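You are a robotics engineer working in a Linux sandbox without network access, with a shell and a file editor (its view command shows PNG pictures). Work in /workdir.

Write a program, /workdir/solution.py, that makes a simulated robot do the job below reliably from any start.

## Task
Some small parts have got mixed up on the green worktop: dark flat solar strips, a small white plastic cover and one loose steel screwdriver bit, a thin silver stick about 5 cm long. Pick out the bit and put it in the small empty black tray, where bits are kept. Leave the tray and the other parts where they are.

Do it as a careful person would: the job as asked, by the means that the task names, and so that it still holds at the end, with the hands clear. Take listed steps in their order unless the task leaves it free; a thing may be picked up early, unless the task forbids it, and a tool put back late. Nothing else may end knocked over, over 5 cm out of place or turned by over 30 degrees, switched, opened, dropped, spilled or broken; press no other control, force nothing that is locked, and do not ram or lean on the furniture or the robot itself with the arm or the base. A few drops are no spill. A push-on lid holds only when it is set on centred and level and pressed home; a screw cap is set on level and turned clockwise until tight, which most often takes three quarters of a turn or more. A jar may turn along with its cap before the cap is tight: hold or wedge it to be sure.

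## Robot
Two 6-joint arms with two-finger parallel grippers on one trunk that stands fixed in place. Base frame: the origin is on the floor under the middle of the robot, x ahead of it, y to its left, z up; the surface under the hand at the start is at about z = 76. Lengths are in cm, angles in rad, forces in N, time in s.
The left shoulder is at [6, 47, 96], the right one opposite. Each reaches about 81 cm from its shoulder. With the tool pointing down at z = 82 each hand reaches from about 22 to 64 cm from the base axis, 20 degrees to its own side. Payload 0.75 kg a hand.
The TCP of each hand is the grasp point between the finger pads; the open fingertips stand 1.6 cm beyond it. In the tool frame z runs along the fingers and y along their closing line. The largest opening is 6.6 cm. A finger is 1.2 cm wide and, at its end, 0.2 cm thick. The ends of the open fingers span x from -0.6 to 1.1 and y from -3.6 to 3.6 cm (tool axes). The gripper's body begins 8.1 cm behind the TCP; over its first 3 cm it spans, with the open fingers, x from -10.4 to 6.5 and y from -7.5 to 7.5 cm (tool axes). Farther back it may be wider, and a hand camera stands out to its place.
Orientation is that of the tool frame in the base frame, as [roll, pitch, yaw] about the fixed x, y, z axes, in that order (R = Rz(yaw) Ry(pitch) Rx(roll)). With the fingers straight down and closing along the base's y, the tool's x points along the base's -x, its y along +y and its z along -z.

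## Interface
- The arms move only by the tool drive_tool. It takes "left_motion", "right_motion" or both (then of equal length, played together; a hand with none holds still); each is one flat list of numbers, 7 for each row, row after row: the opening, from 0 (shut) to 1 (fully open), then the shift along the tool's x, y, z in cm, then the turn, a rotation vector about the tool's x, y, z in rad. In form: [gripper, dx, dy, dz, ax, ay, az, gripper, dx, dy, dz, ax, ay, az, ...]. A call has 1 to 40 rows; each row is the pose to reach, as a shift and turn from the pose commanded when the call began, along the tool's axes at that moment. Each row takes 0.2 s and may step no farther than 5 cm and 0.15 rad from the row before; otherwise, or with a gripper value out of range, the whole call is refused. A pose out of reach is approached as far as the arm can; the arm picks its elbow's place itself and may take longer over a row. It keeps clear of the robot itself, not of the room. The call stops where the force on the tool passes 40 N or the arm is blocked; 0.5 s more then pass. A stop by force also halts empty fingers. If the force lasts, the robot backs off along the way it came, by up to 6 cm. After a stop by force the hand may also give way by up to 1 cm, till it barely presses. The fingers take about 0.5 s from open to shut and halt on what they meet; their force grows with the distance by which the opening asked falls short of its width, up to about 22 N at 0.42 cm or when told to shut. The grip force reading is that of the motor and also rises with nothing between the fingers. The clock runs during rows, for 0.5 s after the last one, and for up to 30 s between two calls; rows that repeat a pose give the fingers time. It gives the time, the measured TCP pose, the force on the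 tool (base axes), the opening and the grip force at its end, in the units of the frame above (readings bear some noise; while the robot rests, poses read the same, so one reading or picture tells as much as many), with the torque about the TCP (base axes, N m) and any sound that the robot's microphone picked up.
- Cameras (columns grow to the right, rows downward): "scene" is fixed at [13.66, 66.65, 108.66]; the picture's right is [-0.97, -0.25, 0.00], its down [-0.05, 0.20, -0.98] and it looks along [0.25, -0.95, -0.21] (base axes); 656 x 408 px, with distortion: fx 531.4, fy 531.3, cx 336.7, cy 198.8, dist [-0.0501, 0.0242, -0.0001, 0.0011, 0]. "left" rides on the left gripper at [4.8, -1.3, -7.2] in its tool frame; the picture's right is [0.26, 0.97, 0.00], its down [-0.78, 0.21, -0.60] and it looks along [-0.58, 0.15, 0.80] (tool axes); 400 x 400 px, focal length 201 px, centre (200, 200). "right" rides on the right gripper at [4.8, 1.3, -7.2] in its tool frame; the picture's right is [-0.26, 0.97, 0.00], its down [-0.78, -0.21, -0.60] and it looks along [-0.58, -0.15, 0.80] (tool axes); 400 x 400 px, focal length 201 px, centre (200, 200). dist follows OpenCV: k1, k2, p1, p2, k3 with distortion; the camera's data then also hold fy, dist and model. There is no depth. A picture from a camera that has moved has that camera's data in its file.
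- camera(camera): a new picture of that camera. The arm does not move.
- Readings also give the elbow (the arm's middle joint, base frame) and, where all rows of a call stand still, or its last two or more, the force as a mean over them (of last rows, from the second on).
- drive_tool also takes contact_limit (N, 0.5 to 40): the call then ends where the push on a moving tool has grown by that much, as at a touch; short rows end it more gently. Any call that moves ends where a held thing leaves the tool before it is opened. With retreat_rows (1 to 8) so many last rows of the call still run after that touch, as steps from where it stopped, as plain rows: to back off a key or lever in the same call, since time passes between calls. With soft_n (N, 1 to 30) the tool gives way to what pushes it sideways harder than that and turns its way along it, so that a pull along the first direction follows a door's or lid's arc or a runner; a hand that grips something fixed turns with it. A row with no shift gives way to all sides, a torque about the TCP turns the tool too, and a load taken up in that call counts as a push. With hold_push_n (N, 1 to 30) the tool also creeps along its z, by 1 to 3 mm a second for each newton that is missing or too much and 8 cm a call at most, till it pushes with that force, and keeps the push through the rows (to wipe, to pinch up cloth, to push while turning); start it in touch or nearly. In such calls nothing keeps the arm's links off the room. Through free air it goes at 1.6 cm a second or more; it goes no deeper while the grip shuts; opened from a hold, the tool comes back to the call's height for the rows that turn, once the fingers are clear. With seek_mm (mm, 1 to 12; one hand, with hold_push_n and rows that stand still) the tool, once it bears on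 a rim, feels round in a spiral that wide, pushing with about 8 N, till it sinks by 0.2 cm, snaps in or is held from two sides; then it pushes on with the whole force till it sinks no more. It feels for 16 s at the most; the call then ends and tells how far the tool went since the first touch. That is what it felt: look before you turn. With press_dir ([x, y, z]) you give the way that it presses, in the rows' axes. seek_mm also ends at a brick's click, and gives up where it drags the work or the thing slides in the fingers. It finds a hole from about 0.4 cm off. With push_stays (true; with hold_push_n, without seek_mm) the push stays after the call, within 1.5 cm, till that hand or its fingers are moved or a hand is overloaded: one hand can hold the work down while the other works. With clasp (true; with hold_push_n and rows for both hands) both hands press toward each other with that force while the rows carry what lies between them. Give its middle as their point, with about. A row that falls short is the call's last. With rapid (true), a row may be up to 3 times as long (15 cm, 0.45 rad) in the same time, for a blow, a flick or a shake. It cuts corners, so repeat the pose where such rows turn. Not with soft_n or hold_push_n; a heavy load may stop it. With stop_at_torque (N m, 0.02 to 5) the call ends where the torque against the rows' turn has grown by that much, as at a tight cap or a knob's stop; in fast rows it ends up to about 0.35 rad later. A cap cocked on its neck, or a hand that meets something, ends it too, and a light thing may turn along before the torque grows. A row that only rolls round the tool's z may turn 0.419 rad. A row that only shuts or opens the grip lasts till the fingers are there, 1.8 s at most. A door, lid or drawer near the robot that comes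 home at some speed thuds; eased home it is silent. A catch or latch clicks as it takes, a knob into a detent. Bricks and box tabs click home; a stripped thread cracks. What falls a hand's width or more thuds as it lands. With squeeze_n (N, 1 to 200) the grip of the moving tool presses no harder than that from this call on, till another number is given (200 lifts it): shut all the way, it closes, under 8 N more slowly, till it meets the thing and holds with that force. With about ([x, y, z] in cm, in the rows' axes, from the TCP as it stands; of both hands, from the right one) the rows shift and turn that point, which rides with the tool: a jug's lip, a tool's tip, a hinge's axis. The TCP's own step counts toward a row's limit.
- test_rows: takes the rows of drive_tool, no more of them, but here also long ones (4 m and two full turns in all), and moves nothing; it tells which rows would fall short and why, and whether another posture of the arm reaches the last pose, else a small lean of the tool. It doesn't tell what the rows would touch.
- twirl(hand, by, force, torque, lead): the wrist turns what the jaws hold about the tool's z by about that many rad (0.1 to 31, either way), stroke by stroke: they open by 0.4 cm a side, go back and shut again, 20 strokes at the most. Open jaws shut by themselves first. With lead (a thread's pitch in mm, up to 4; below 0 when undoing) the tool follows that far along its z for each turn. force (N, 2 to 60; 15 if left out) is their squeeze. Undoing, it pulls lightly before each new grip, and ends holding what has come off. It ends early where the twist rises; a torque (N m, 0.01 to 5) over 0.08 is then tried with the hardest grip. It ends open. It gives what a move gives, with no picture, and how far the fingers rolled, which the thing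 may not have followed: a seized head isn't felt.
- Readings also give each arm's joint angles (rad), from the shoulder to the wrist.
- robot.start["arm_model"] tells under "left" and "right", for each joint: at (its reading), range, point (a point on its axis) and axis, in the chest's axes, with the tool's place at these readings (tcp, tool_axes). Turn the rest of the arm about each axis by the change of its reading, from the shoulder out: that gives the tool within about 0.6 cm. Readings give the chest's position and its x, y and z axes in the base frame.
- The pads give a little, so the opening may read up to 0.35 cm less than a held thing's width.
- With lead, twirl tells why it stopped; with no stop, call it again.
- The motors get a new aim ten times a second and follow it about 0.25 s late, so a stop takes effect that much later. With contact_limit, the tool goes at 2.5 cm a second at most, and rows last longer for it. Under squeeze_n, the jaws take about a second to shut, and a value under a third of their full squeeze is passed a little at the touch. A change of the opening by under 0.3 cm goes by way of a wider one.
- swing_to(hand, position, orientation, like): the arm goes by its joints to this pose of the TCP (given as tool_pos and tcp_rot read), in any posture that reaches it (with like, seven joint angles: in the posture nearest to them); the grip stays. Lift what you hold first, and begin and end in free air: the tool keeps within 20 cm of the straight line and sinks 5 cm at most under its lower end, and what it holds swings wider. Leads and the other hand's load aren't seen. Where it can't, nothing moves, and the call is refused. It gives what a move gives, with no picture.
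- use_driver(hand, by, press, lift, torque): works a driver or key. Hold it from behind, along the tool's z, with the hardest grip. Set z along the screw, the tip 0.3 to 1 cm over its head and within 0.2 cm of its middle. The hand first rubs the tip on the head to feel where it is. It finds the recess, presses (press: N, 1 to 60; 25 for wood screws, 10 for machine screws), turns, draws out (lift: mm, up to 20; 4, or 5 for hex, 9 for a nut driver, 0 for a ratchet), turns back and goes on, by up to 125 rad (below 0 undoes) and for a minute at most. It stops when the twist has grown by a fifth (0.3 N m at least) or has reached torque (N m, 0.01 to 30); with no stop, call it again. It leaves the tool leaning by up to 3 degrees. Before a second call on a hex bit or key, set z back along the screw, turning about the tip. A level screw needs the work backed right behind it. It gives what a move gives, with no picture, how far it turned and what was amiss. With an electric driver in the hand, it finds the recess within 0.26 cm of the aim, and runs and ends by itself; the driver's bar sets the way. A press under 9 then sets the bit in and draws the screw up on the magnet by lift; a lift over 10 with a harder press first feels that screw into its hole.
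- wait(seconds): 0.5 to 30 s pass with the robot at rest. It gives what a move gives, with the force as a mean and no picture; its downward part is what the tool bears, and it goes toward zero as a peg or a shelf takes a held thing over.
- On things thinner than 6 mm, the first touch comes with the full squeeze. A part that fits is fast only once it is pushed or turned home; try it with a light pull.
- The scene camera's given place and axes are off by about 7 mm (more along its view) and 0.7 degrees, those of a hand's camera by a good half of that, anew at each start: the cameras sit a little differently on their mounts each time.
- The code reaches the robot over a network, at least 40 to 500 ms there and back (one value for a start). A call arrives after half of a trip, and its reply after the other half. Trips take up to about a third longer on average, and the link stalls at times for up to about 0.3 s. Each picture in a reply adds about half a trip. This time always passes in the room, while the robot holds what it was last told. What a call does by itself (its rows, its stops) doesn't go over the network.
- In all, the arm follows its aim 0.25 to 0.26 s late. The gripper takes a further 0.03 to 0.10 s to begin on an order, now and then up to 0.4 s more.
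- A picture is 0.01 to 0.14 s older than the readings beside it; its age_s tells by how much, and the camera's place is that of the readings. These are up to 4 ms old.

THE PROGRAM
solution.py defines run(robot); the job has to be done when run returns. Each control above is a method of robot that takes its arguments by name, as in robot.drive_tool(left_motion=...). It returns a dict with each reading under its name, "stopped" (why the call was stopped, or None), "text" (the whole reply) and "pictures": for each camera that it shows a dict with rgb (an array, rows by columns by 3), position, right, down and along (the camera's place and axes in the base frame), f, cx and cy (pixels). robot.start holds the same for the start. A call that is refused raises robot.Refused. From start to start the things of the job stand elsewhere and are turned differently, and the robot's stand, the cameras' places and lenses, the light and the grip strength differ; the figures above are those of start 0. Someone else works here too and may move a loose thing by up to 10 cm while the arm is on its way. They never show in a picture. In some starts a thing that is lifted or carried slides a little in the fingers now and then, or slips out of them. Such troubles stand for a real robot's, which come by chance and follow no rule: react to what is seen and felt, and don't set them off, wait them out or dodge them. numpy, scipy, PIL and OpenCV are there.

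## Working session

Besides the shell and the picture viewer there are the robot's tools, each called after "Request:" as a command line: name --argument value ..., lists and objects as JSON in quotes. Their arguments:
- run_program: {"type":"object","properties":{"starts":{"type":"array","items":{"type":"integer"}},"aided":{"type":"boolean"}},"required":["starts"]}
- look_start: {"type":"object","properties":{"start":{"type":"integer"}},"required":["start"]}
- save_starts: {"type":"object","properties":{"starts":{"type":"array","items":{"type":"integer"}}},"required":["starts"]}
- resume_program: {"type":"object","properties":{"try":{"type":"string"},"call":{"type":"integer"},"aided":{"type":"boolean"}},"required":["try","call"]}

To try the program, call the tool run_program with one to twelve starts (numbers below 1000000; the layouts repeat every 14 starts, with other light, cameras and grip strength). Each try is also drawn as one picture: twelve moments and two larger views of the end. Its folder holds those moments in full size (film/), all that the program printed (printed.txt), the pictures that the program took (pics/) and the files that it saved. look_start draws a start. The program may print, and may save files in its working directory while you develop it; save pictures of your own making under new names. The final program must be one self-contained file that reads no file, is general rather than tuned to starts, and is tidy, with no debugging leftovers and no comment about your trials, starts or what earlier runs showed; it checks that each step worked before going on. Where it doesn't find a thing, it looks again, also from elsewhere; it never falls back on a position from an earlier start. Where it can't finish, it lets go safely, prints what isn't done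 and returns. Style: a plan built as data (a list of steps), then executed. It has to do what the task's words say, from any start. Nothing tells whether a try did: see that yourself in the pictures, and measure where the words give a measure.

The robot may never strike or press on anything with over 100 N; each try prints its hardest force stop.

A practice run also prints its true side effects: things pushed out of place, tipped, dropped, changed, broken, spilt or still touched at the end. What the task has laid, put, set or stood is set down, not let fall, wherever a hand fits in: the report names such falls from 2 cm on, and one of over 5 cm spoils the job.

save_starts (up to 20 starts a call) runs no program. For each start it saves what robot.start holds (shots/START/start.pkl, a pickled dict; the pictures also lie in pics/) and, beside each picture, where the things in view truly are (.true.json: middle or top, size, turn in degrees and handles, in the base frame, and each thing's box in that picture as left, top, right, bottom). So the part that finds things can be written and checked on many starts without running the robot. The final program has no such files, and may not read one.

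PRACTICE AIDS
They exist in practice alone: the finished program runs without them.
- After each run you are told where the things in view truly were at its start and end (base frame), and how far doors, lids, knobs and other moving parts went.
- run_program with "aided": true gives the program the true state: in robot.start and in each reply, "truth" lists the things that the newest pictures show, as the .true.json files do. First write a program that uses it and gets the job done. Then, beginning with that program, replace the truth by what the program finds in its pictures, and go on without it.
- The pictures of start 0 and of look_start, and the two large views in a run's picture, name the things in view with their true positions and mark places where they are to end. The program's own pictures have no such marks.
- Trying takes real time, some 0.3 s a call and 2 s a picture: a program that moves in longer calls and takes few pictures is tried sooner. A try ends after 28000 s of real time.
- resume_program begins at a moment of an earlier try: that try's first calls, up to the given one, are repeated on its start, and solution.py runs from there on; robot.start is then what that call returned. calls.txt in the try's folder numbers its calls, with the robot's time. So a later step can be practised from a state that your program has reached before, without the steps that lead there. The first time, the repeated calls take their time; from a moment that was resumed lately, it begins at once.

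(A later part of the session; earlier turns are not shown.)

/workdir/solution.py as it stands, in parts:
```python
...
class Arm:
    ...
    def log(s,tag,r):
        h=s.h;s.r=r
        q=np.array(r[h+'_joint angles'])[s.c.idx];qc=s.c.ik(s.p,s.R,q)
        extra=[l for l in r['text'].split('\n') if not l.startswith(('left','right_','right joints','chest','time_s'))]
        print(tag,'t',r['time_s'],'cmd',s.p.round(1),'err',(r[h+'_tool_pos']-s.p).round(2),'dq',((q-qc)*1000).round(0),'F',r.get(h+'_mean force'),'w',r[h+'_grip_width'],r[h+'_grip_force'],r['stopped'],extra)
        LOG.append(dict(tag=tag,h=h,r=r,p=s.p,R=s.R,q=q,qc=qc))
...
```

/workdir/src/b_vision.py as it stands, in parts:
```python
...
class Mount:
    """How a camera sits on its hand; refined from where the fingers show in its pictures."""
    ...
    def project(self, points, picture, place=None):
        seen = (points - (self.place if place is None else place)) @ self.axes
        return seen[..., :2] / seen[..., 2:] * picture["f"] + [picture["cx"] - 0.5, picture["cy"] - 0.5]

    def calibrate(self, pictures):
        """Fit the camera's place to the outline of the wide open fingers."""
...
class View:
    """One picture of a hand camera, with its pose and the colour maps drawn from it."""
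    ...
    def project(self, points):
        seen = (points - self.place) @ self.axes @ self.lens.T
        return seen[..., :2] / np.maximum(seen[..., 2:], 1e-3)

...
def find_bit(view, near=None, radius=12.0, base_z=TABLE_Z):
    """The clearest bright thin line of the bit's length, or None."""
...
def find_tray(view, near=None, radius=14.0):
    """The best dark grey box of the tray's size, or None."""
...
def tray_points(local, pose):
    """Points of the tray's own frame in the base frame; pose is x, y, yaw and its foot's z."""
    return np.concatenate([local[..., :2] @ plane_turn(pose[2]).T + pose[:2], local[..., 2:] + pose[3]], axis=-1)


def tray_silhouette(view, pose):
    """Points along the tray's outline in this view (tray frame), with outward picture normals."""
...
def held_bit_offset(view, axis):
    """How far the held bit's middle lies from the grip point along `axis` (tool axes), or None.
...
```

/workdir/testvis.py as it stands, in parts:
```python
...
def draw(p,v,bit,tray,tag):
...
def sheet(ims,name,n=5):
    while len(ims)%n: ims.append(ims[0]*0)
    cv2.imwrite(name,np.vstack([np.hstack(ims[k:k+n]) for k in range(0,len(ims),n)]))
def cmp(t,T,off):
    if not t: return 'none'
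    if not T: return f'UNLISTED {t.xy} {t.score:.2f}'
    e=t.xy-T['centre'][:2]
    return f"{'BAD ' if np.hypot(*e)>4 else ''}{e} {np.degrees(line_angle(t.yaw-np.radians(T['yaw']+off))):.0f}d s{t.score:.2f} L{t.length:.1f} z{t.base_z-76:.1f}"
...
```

View /workdir/pics/sheet.png

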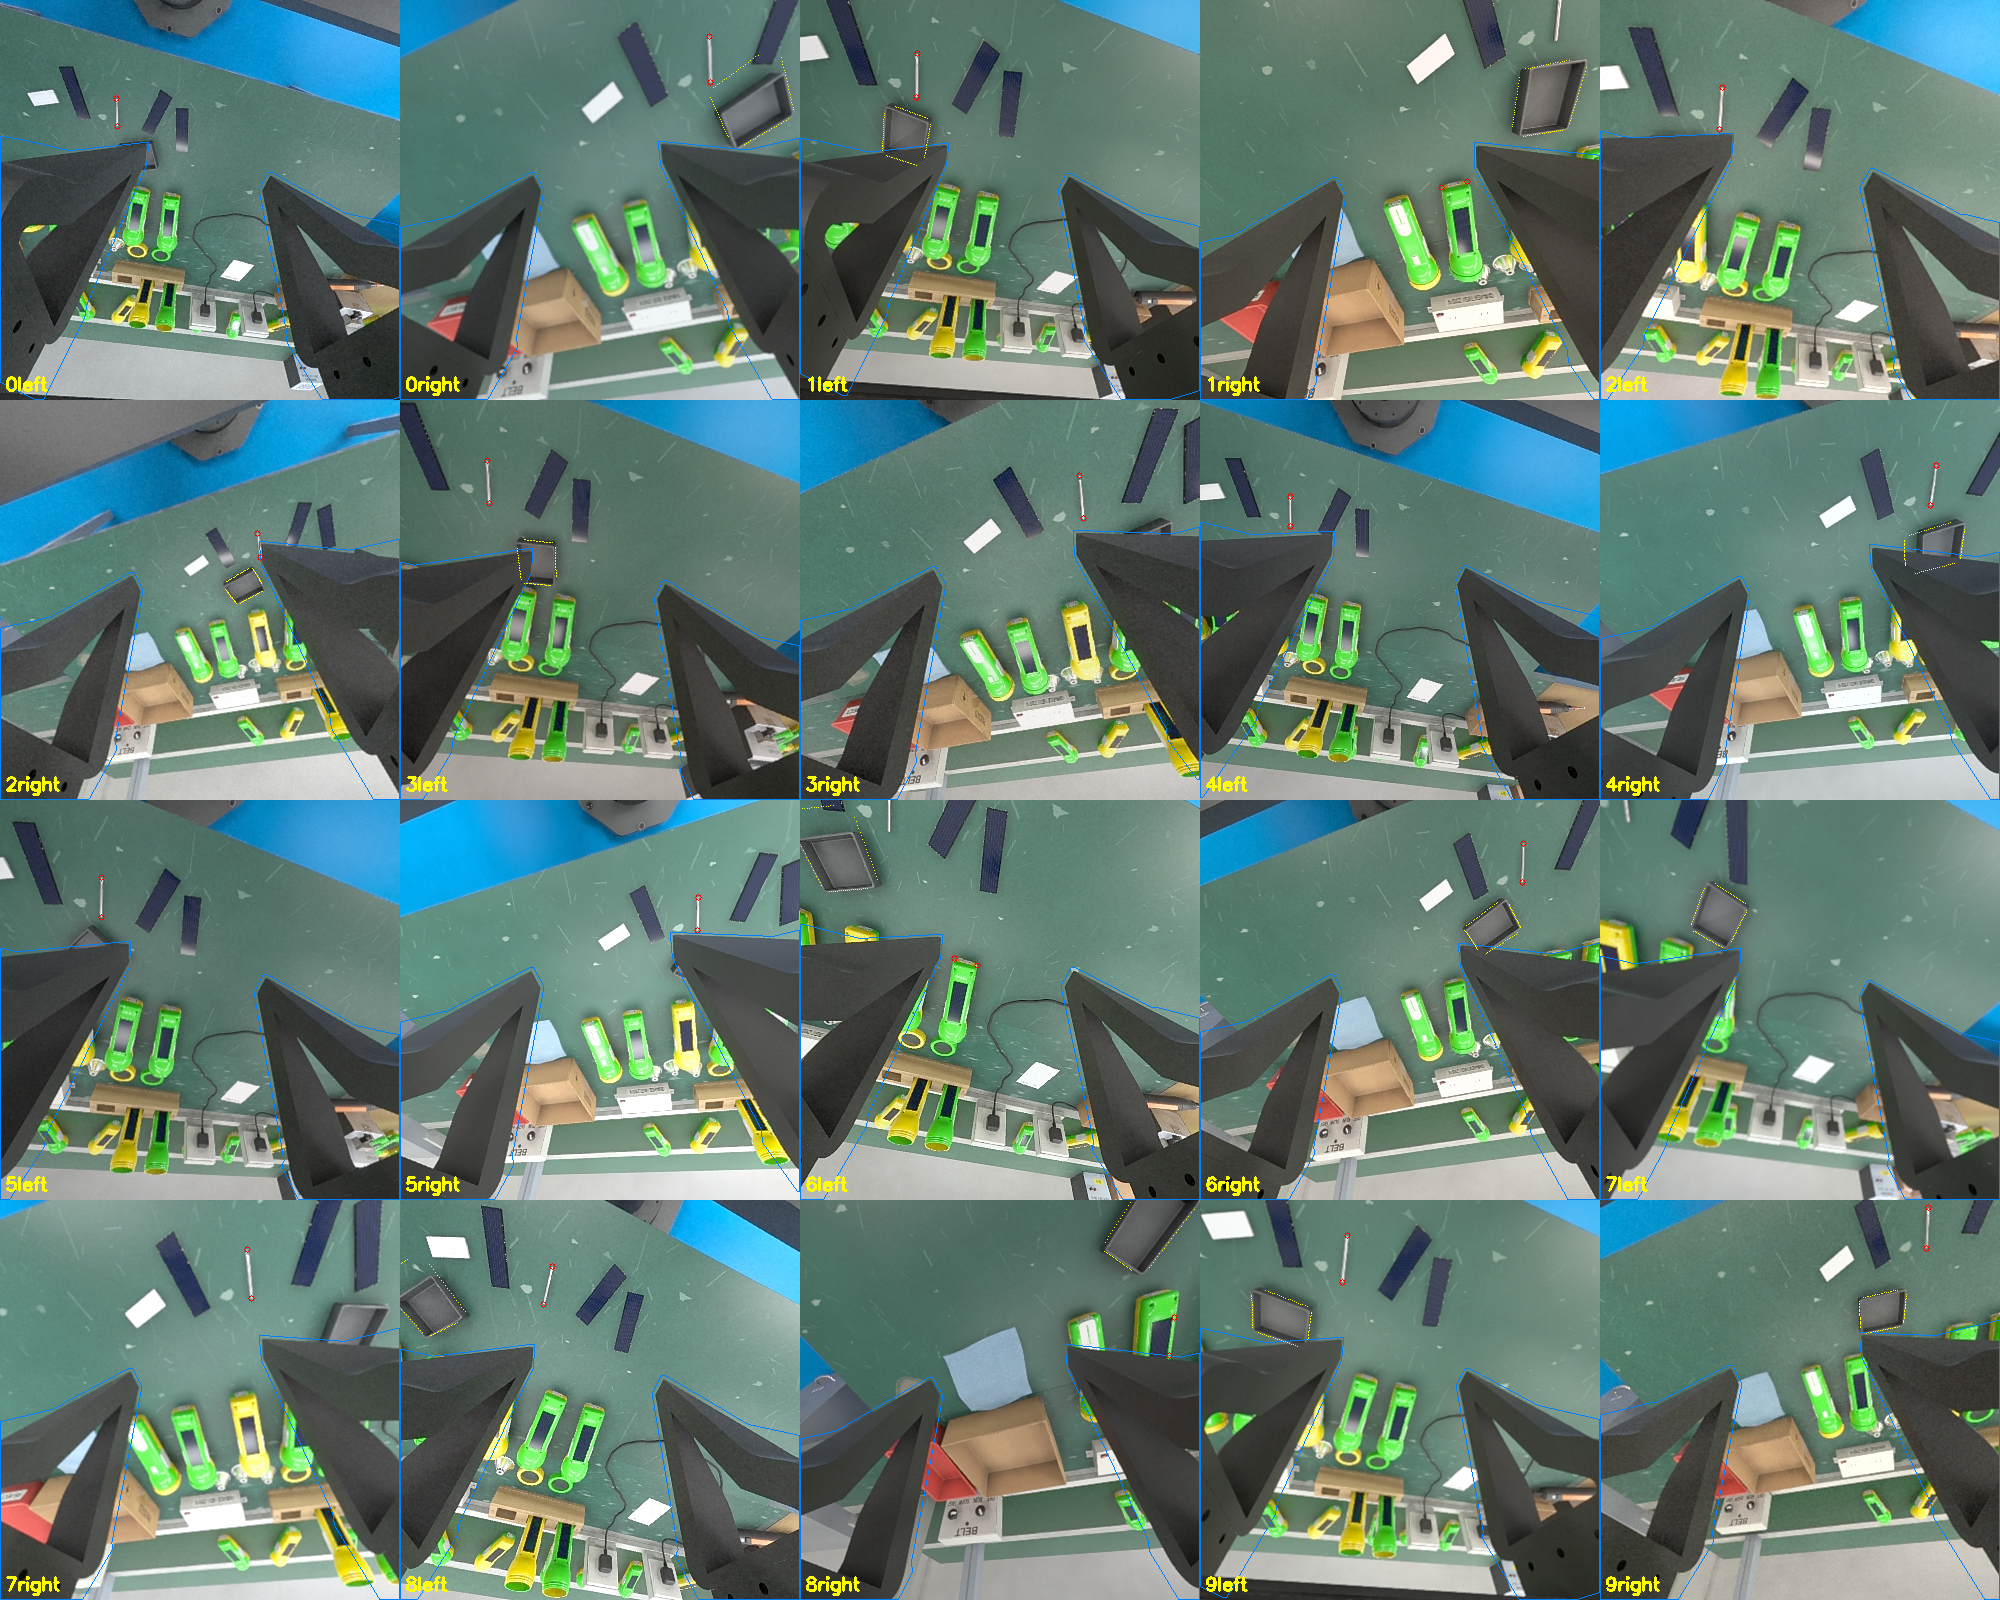

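```bash
cd /workdir; cat > t2.py <<'E'
from testvis import *
ims=[]
for s in (1,2,3):
    L=pickle.load(open(f'runs/003_start{s}/log.pkl','rb'));st=pickle.load(open(f'shots/{s}/start.pkl','rb'))
    h=L[-1]['h'];m=Mount(h);m.calibrate([st['pictures'][h]]);print(m.place-m.given)
    for e in L:
        if 'pic' not in e: last=e['r'];continue
        if e['pic']!=h: continue
        p=e['r']['pictures'][h];v=View(p,m,last[h+'_grip_width']);T={t['name']:t for t in e['r']['truth']}
        b=find_bit(v,v.grip[:2]);t=find_tray(v,v.grip[:2])
        ax=np.array([-np.cos(.15),0,np.sin(.15)])
        print(e['tag'],'| bit',cmp(b,T.get('spare bit'),90),'| tray',cmp(t,T.get('bit box'),0),held_bit_offset(v,ax))
        if e['tag'] in('88','carry','80','in'):
            im=draw(p,v,b,None,'');k=2.5
            im=cv2.resize(im,None,fx=k,fy=k,interpolation=cv2.INTER_CUBIC)
            if t:
                pose=np.r_[t.xy,t.yaw,t.base_z]
                for u in v.project(tray_points(tray_silhouette(v,pose)[0],pose)): cv2.circle(im,tuple(np.round((u+.5)*k-.5).astype(int)),1,(0,255,255),-1)
            ims.append(im[100:650,250:750])
sheet(ims,'pics/zoom.png',4)
E
python3 t2.py
```

```text
[ 0.35 -0.4  -0.72]
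survey | bit none | tray [0.24 0.64] 1d s0.86 L7.5 z-1.7 None
88 | bit [-0.12  0.86] 0d s1.00 L5.0 z0.0 | tray [0.72 0.87] -0d s0.68 L7.5 z-1.2 None
83 | bit [0.05 0.87] 0d s1.00 L5.0 z0.0 | tray [1.7  1.32] -1d s0.47 L7.5 z-1.9 -1.2000000000000028
83b | bit [0.06 0.83] 1d s1.00 L5.0 z0.0 | tray none -0.32000000000000206
79 | bit [0.21 0.82] 1d s1.00 L5.0 z0.0 | tray [1.84 1.27] -1d s0.43 L7.5 z-1.4 -0.04000000000000181
touch | bit [0.28 0.79] 1d s1.00 L5.0 z0.0 | tray [2.07 1.27] -0d s0.51 L7.5 z-1.3 None
shut | bit none | tray none 0.5199999999999989
lift | bit none | tray none 0.679999999999999
carry | bit none | tray [0.07 0.66] -0d s0.78 L7.5 z-0.5 0.7199999999999991
80 | bit none | tray [0.32 0.62] 0d s0.67 L7.5 z-0.3 0.7199999999999991
in | bit BAD [12.06 -9.18] -3d s0.37 L4.8 z0.0 | tray [0.31 1.19] -89d s0.58 L7.5 z-2.4 0.679999999999999
open | bit none | tray [0.3  1.18] -89d s0.50 L7.5 z-2.4 None
up | bit [0.18 0.63] -0d s0.99 L4.8 z0.0 | tray [0.08 0.61] 1d s0.71 L7.5 z-0.4 None
wide | bit [0.1 1. ] 1d s0.98 L4.7 z0.0 | tray [-0.04  1.05] 0d s0.67 L7.5 z-0.8 None
[ 0.15  0.11 -0.28]
survey | bit [ 0.56 -0.71] 2d s0.99 L5.2 z0.0 | tray [ 1.31 -0.46] 4d s0.82 L7.5 z-0.6 None
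88 | bit [ 0.54 -0.4 ] 2d s0.99 L5.2 z0.0 | tray [ 1.87 -0.59] 3d s0.84 L7.5 z-0.9 None
83 | bit [ 0.42 -0.25] 2d s1.00 L5.2 z0.0 | tray [ 1.98 -0.29] 3d s0.40 L7.5 z-0.9 None
83b | bit [ 0.36 -0.18] 3d s0.95 L5.3 z0.0 | tray [ 1.82 -0.2 ] 4d s0.44 L7.5 z-0.6 None
79 | bit [ 0.33 -0.1 ] 3d s0.94 L5.3 z0.0 | tray [ 1.93 -0.14] 2d s0.44 L7.5 z-0.5 -0.08000000000000185
touch | bit [ 0.33 -0.04] 3d s0.99 L5.2 z0.0 | tray BAD [4.03 0.5 ] 89d s0.39 L7.5 z-1.6 0.2799999999999985
shut | bit [ 0.3  -0.06] 3d s1.00 L5.3 z0.0 | tray [3.91 0.45] 88d s0.46 L7.5 z-1.5 0.1999999999999984
lift | bit none | tray none 0.0799999999999983
carry | bit none | tray [ 0.3  -0.56] 3d s0.70 L7.5 z-0.3 0.11999999999999833
80 | bit none | tray [ 0.23 -0.44] 3d s0.61 L7.5 z-0.3 0.11999999999999833
in | bit none | tray [ 0.17 -0.39] 3d s0.46 L7.5 z-0.4 0.03999999999999826
open | bit [-0.15  0.18] 2d s0.70 L3.9 z0.0 | tray [0.15 0.08] -87d s0.59 L7.5 z-2.5 -0.280000000000002
up | bit [ 0.35 -0.53] 2d s0.89 L5.2 z0.0 | tray [ 0.26 -0.5 ] 3d s0.74 L7.5 z-0.4 None
wide | bit [ 0.55 -0.3 ] 3d s0.82 L6.1 z0.0 | tray [ 0.71 -0.54] 5d s0.70 L7.5 z-0.3 None
[0.35 0.08 0.25]
survey | bit [-0.33  0.58] -0d s1.00 L5.1 z0.0 | tray [1.27 1.2 ] -1d s0.97 L7.5 z-2.1 None
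88 | bit [-0.09  0.45] -0d s1.00 L5.1 z0.0 | tray [1.82 1.54] -3d s0.66 L7.5 z-2.0 None
83 | bit [0.05 0.44] -0d s1.00 L5.1 z0.0 | tray none -1.1200000000000028
83b | bit [0.1  0.45] -0d s1.00 L5.1 z0.0 | tray none None
79 | bit [0.2 0.4] -0d s0.99 L5.1 z0.0 | tray none -0.12000000000000188
touch | bit [0.2  0.44] -0d s1.00 L5.1 z0.0 | tray none 0.2799999999999985
shut | bit none | tray none 0.1999999999999984
lift | bit none | tray none 0.1999999999999984
carry | bit none | tray [-0.09  0.21] -1d s0.74 L7.5 z-0.2 0.23999999999999844
80 | bit none | tray [0.1  0.27] -1d s0.68 L7.5 z-0.2 0.23999999999999844
in | bit none | tray [-0.18  0.6 ] 89d s0.69 L7.5 z-2.1 0.1999999999999984
open | bit [0.13 0.36] -1d s1.00 L5.0 z0.0 | tray [-0.19  0.6 ] 89d s0.62 L7.5 z-2.1 -0.44000000000000217
up | bit [-0.03  0.29] -1d s1.00 L5.2 z0.0 | tray [-0.08  0.22] -1d s0.76 L7.5 z-0.2 None
wide | bit [0.23 0.7 ] -0d s1.00 L4.7 z0.0 | tray [-0.22  0.56] -0d s0.70 L7.5 z-0.3 None
```

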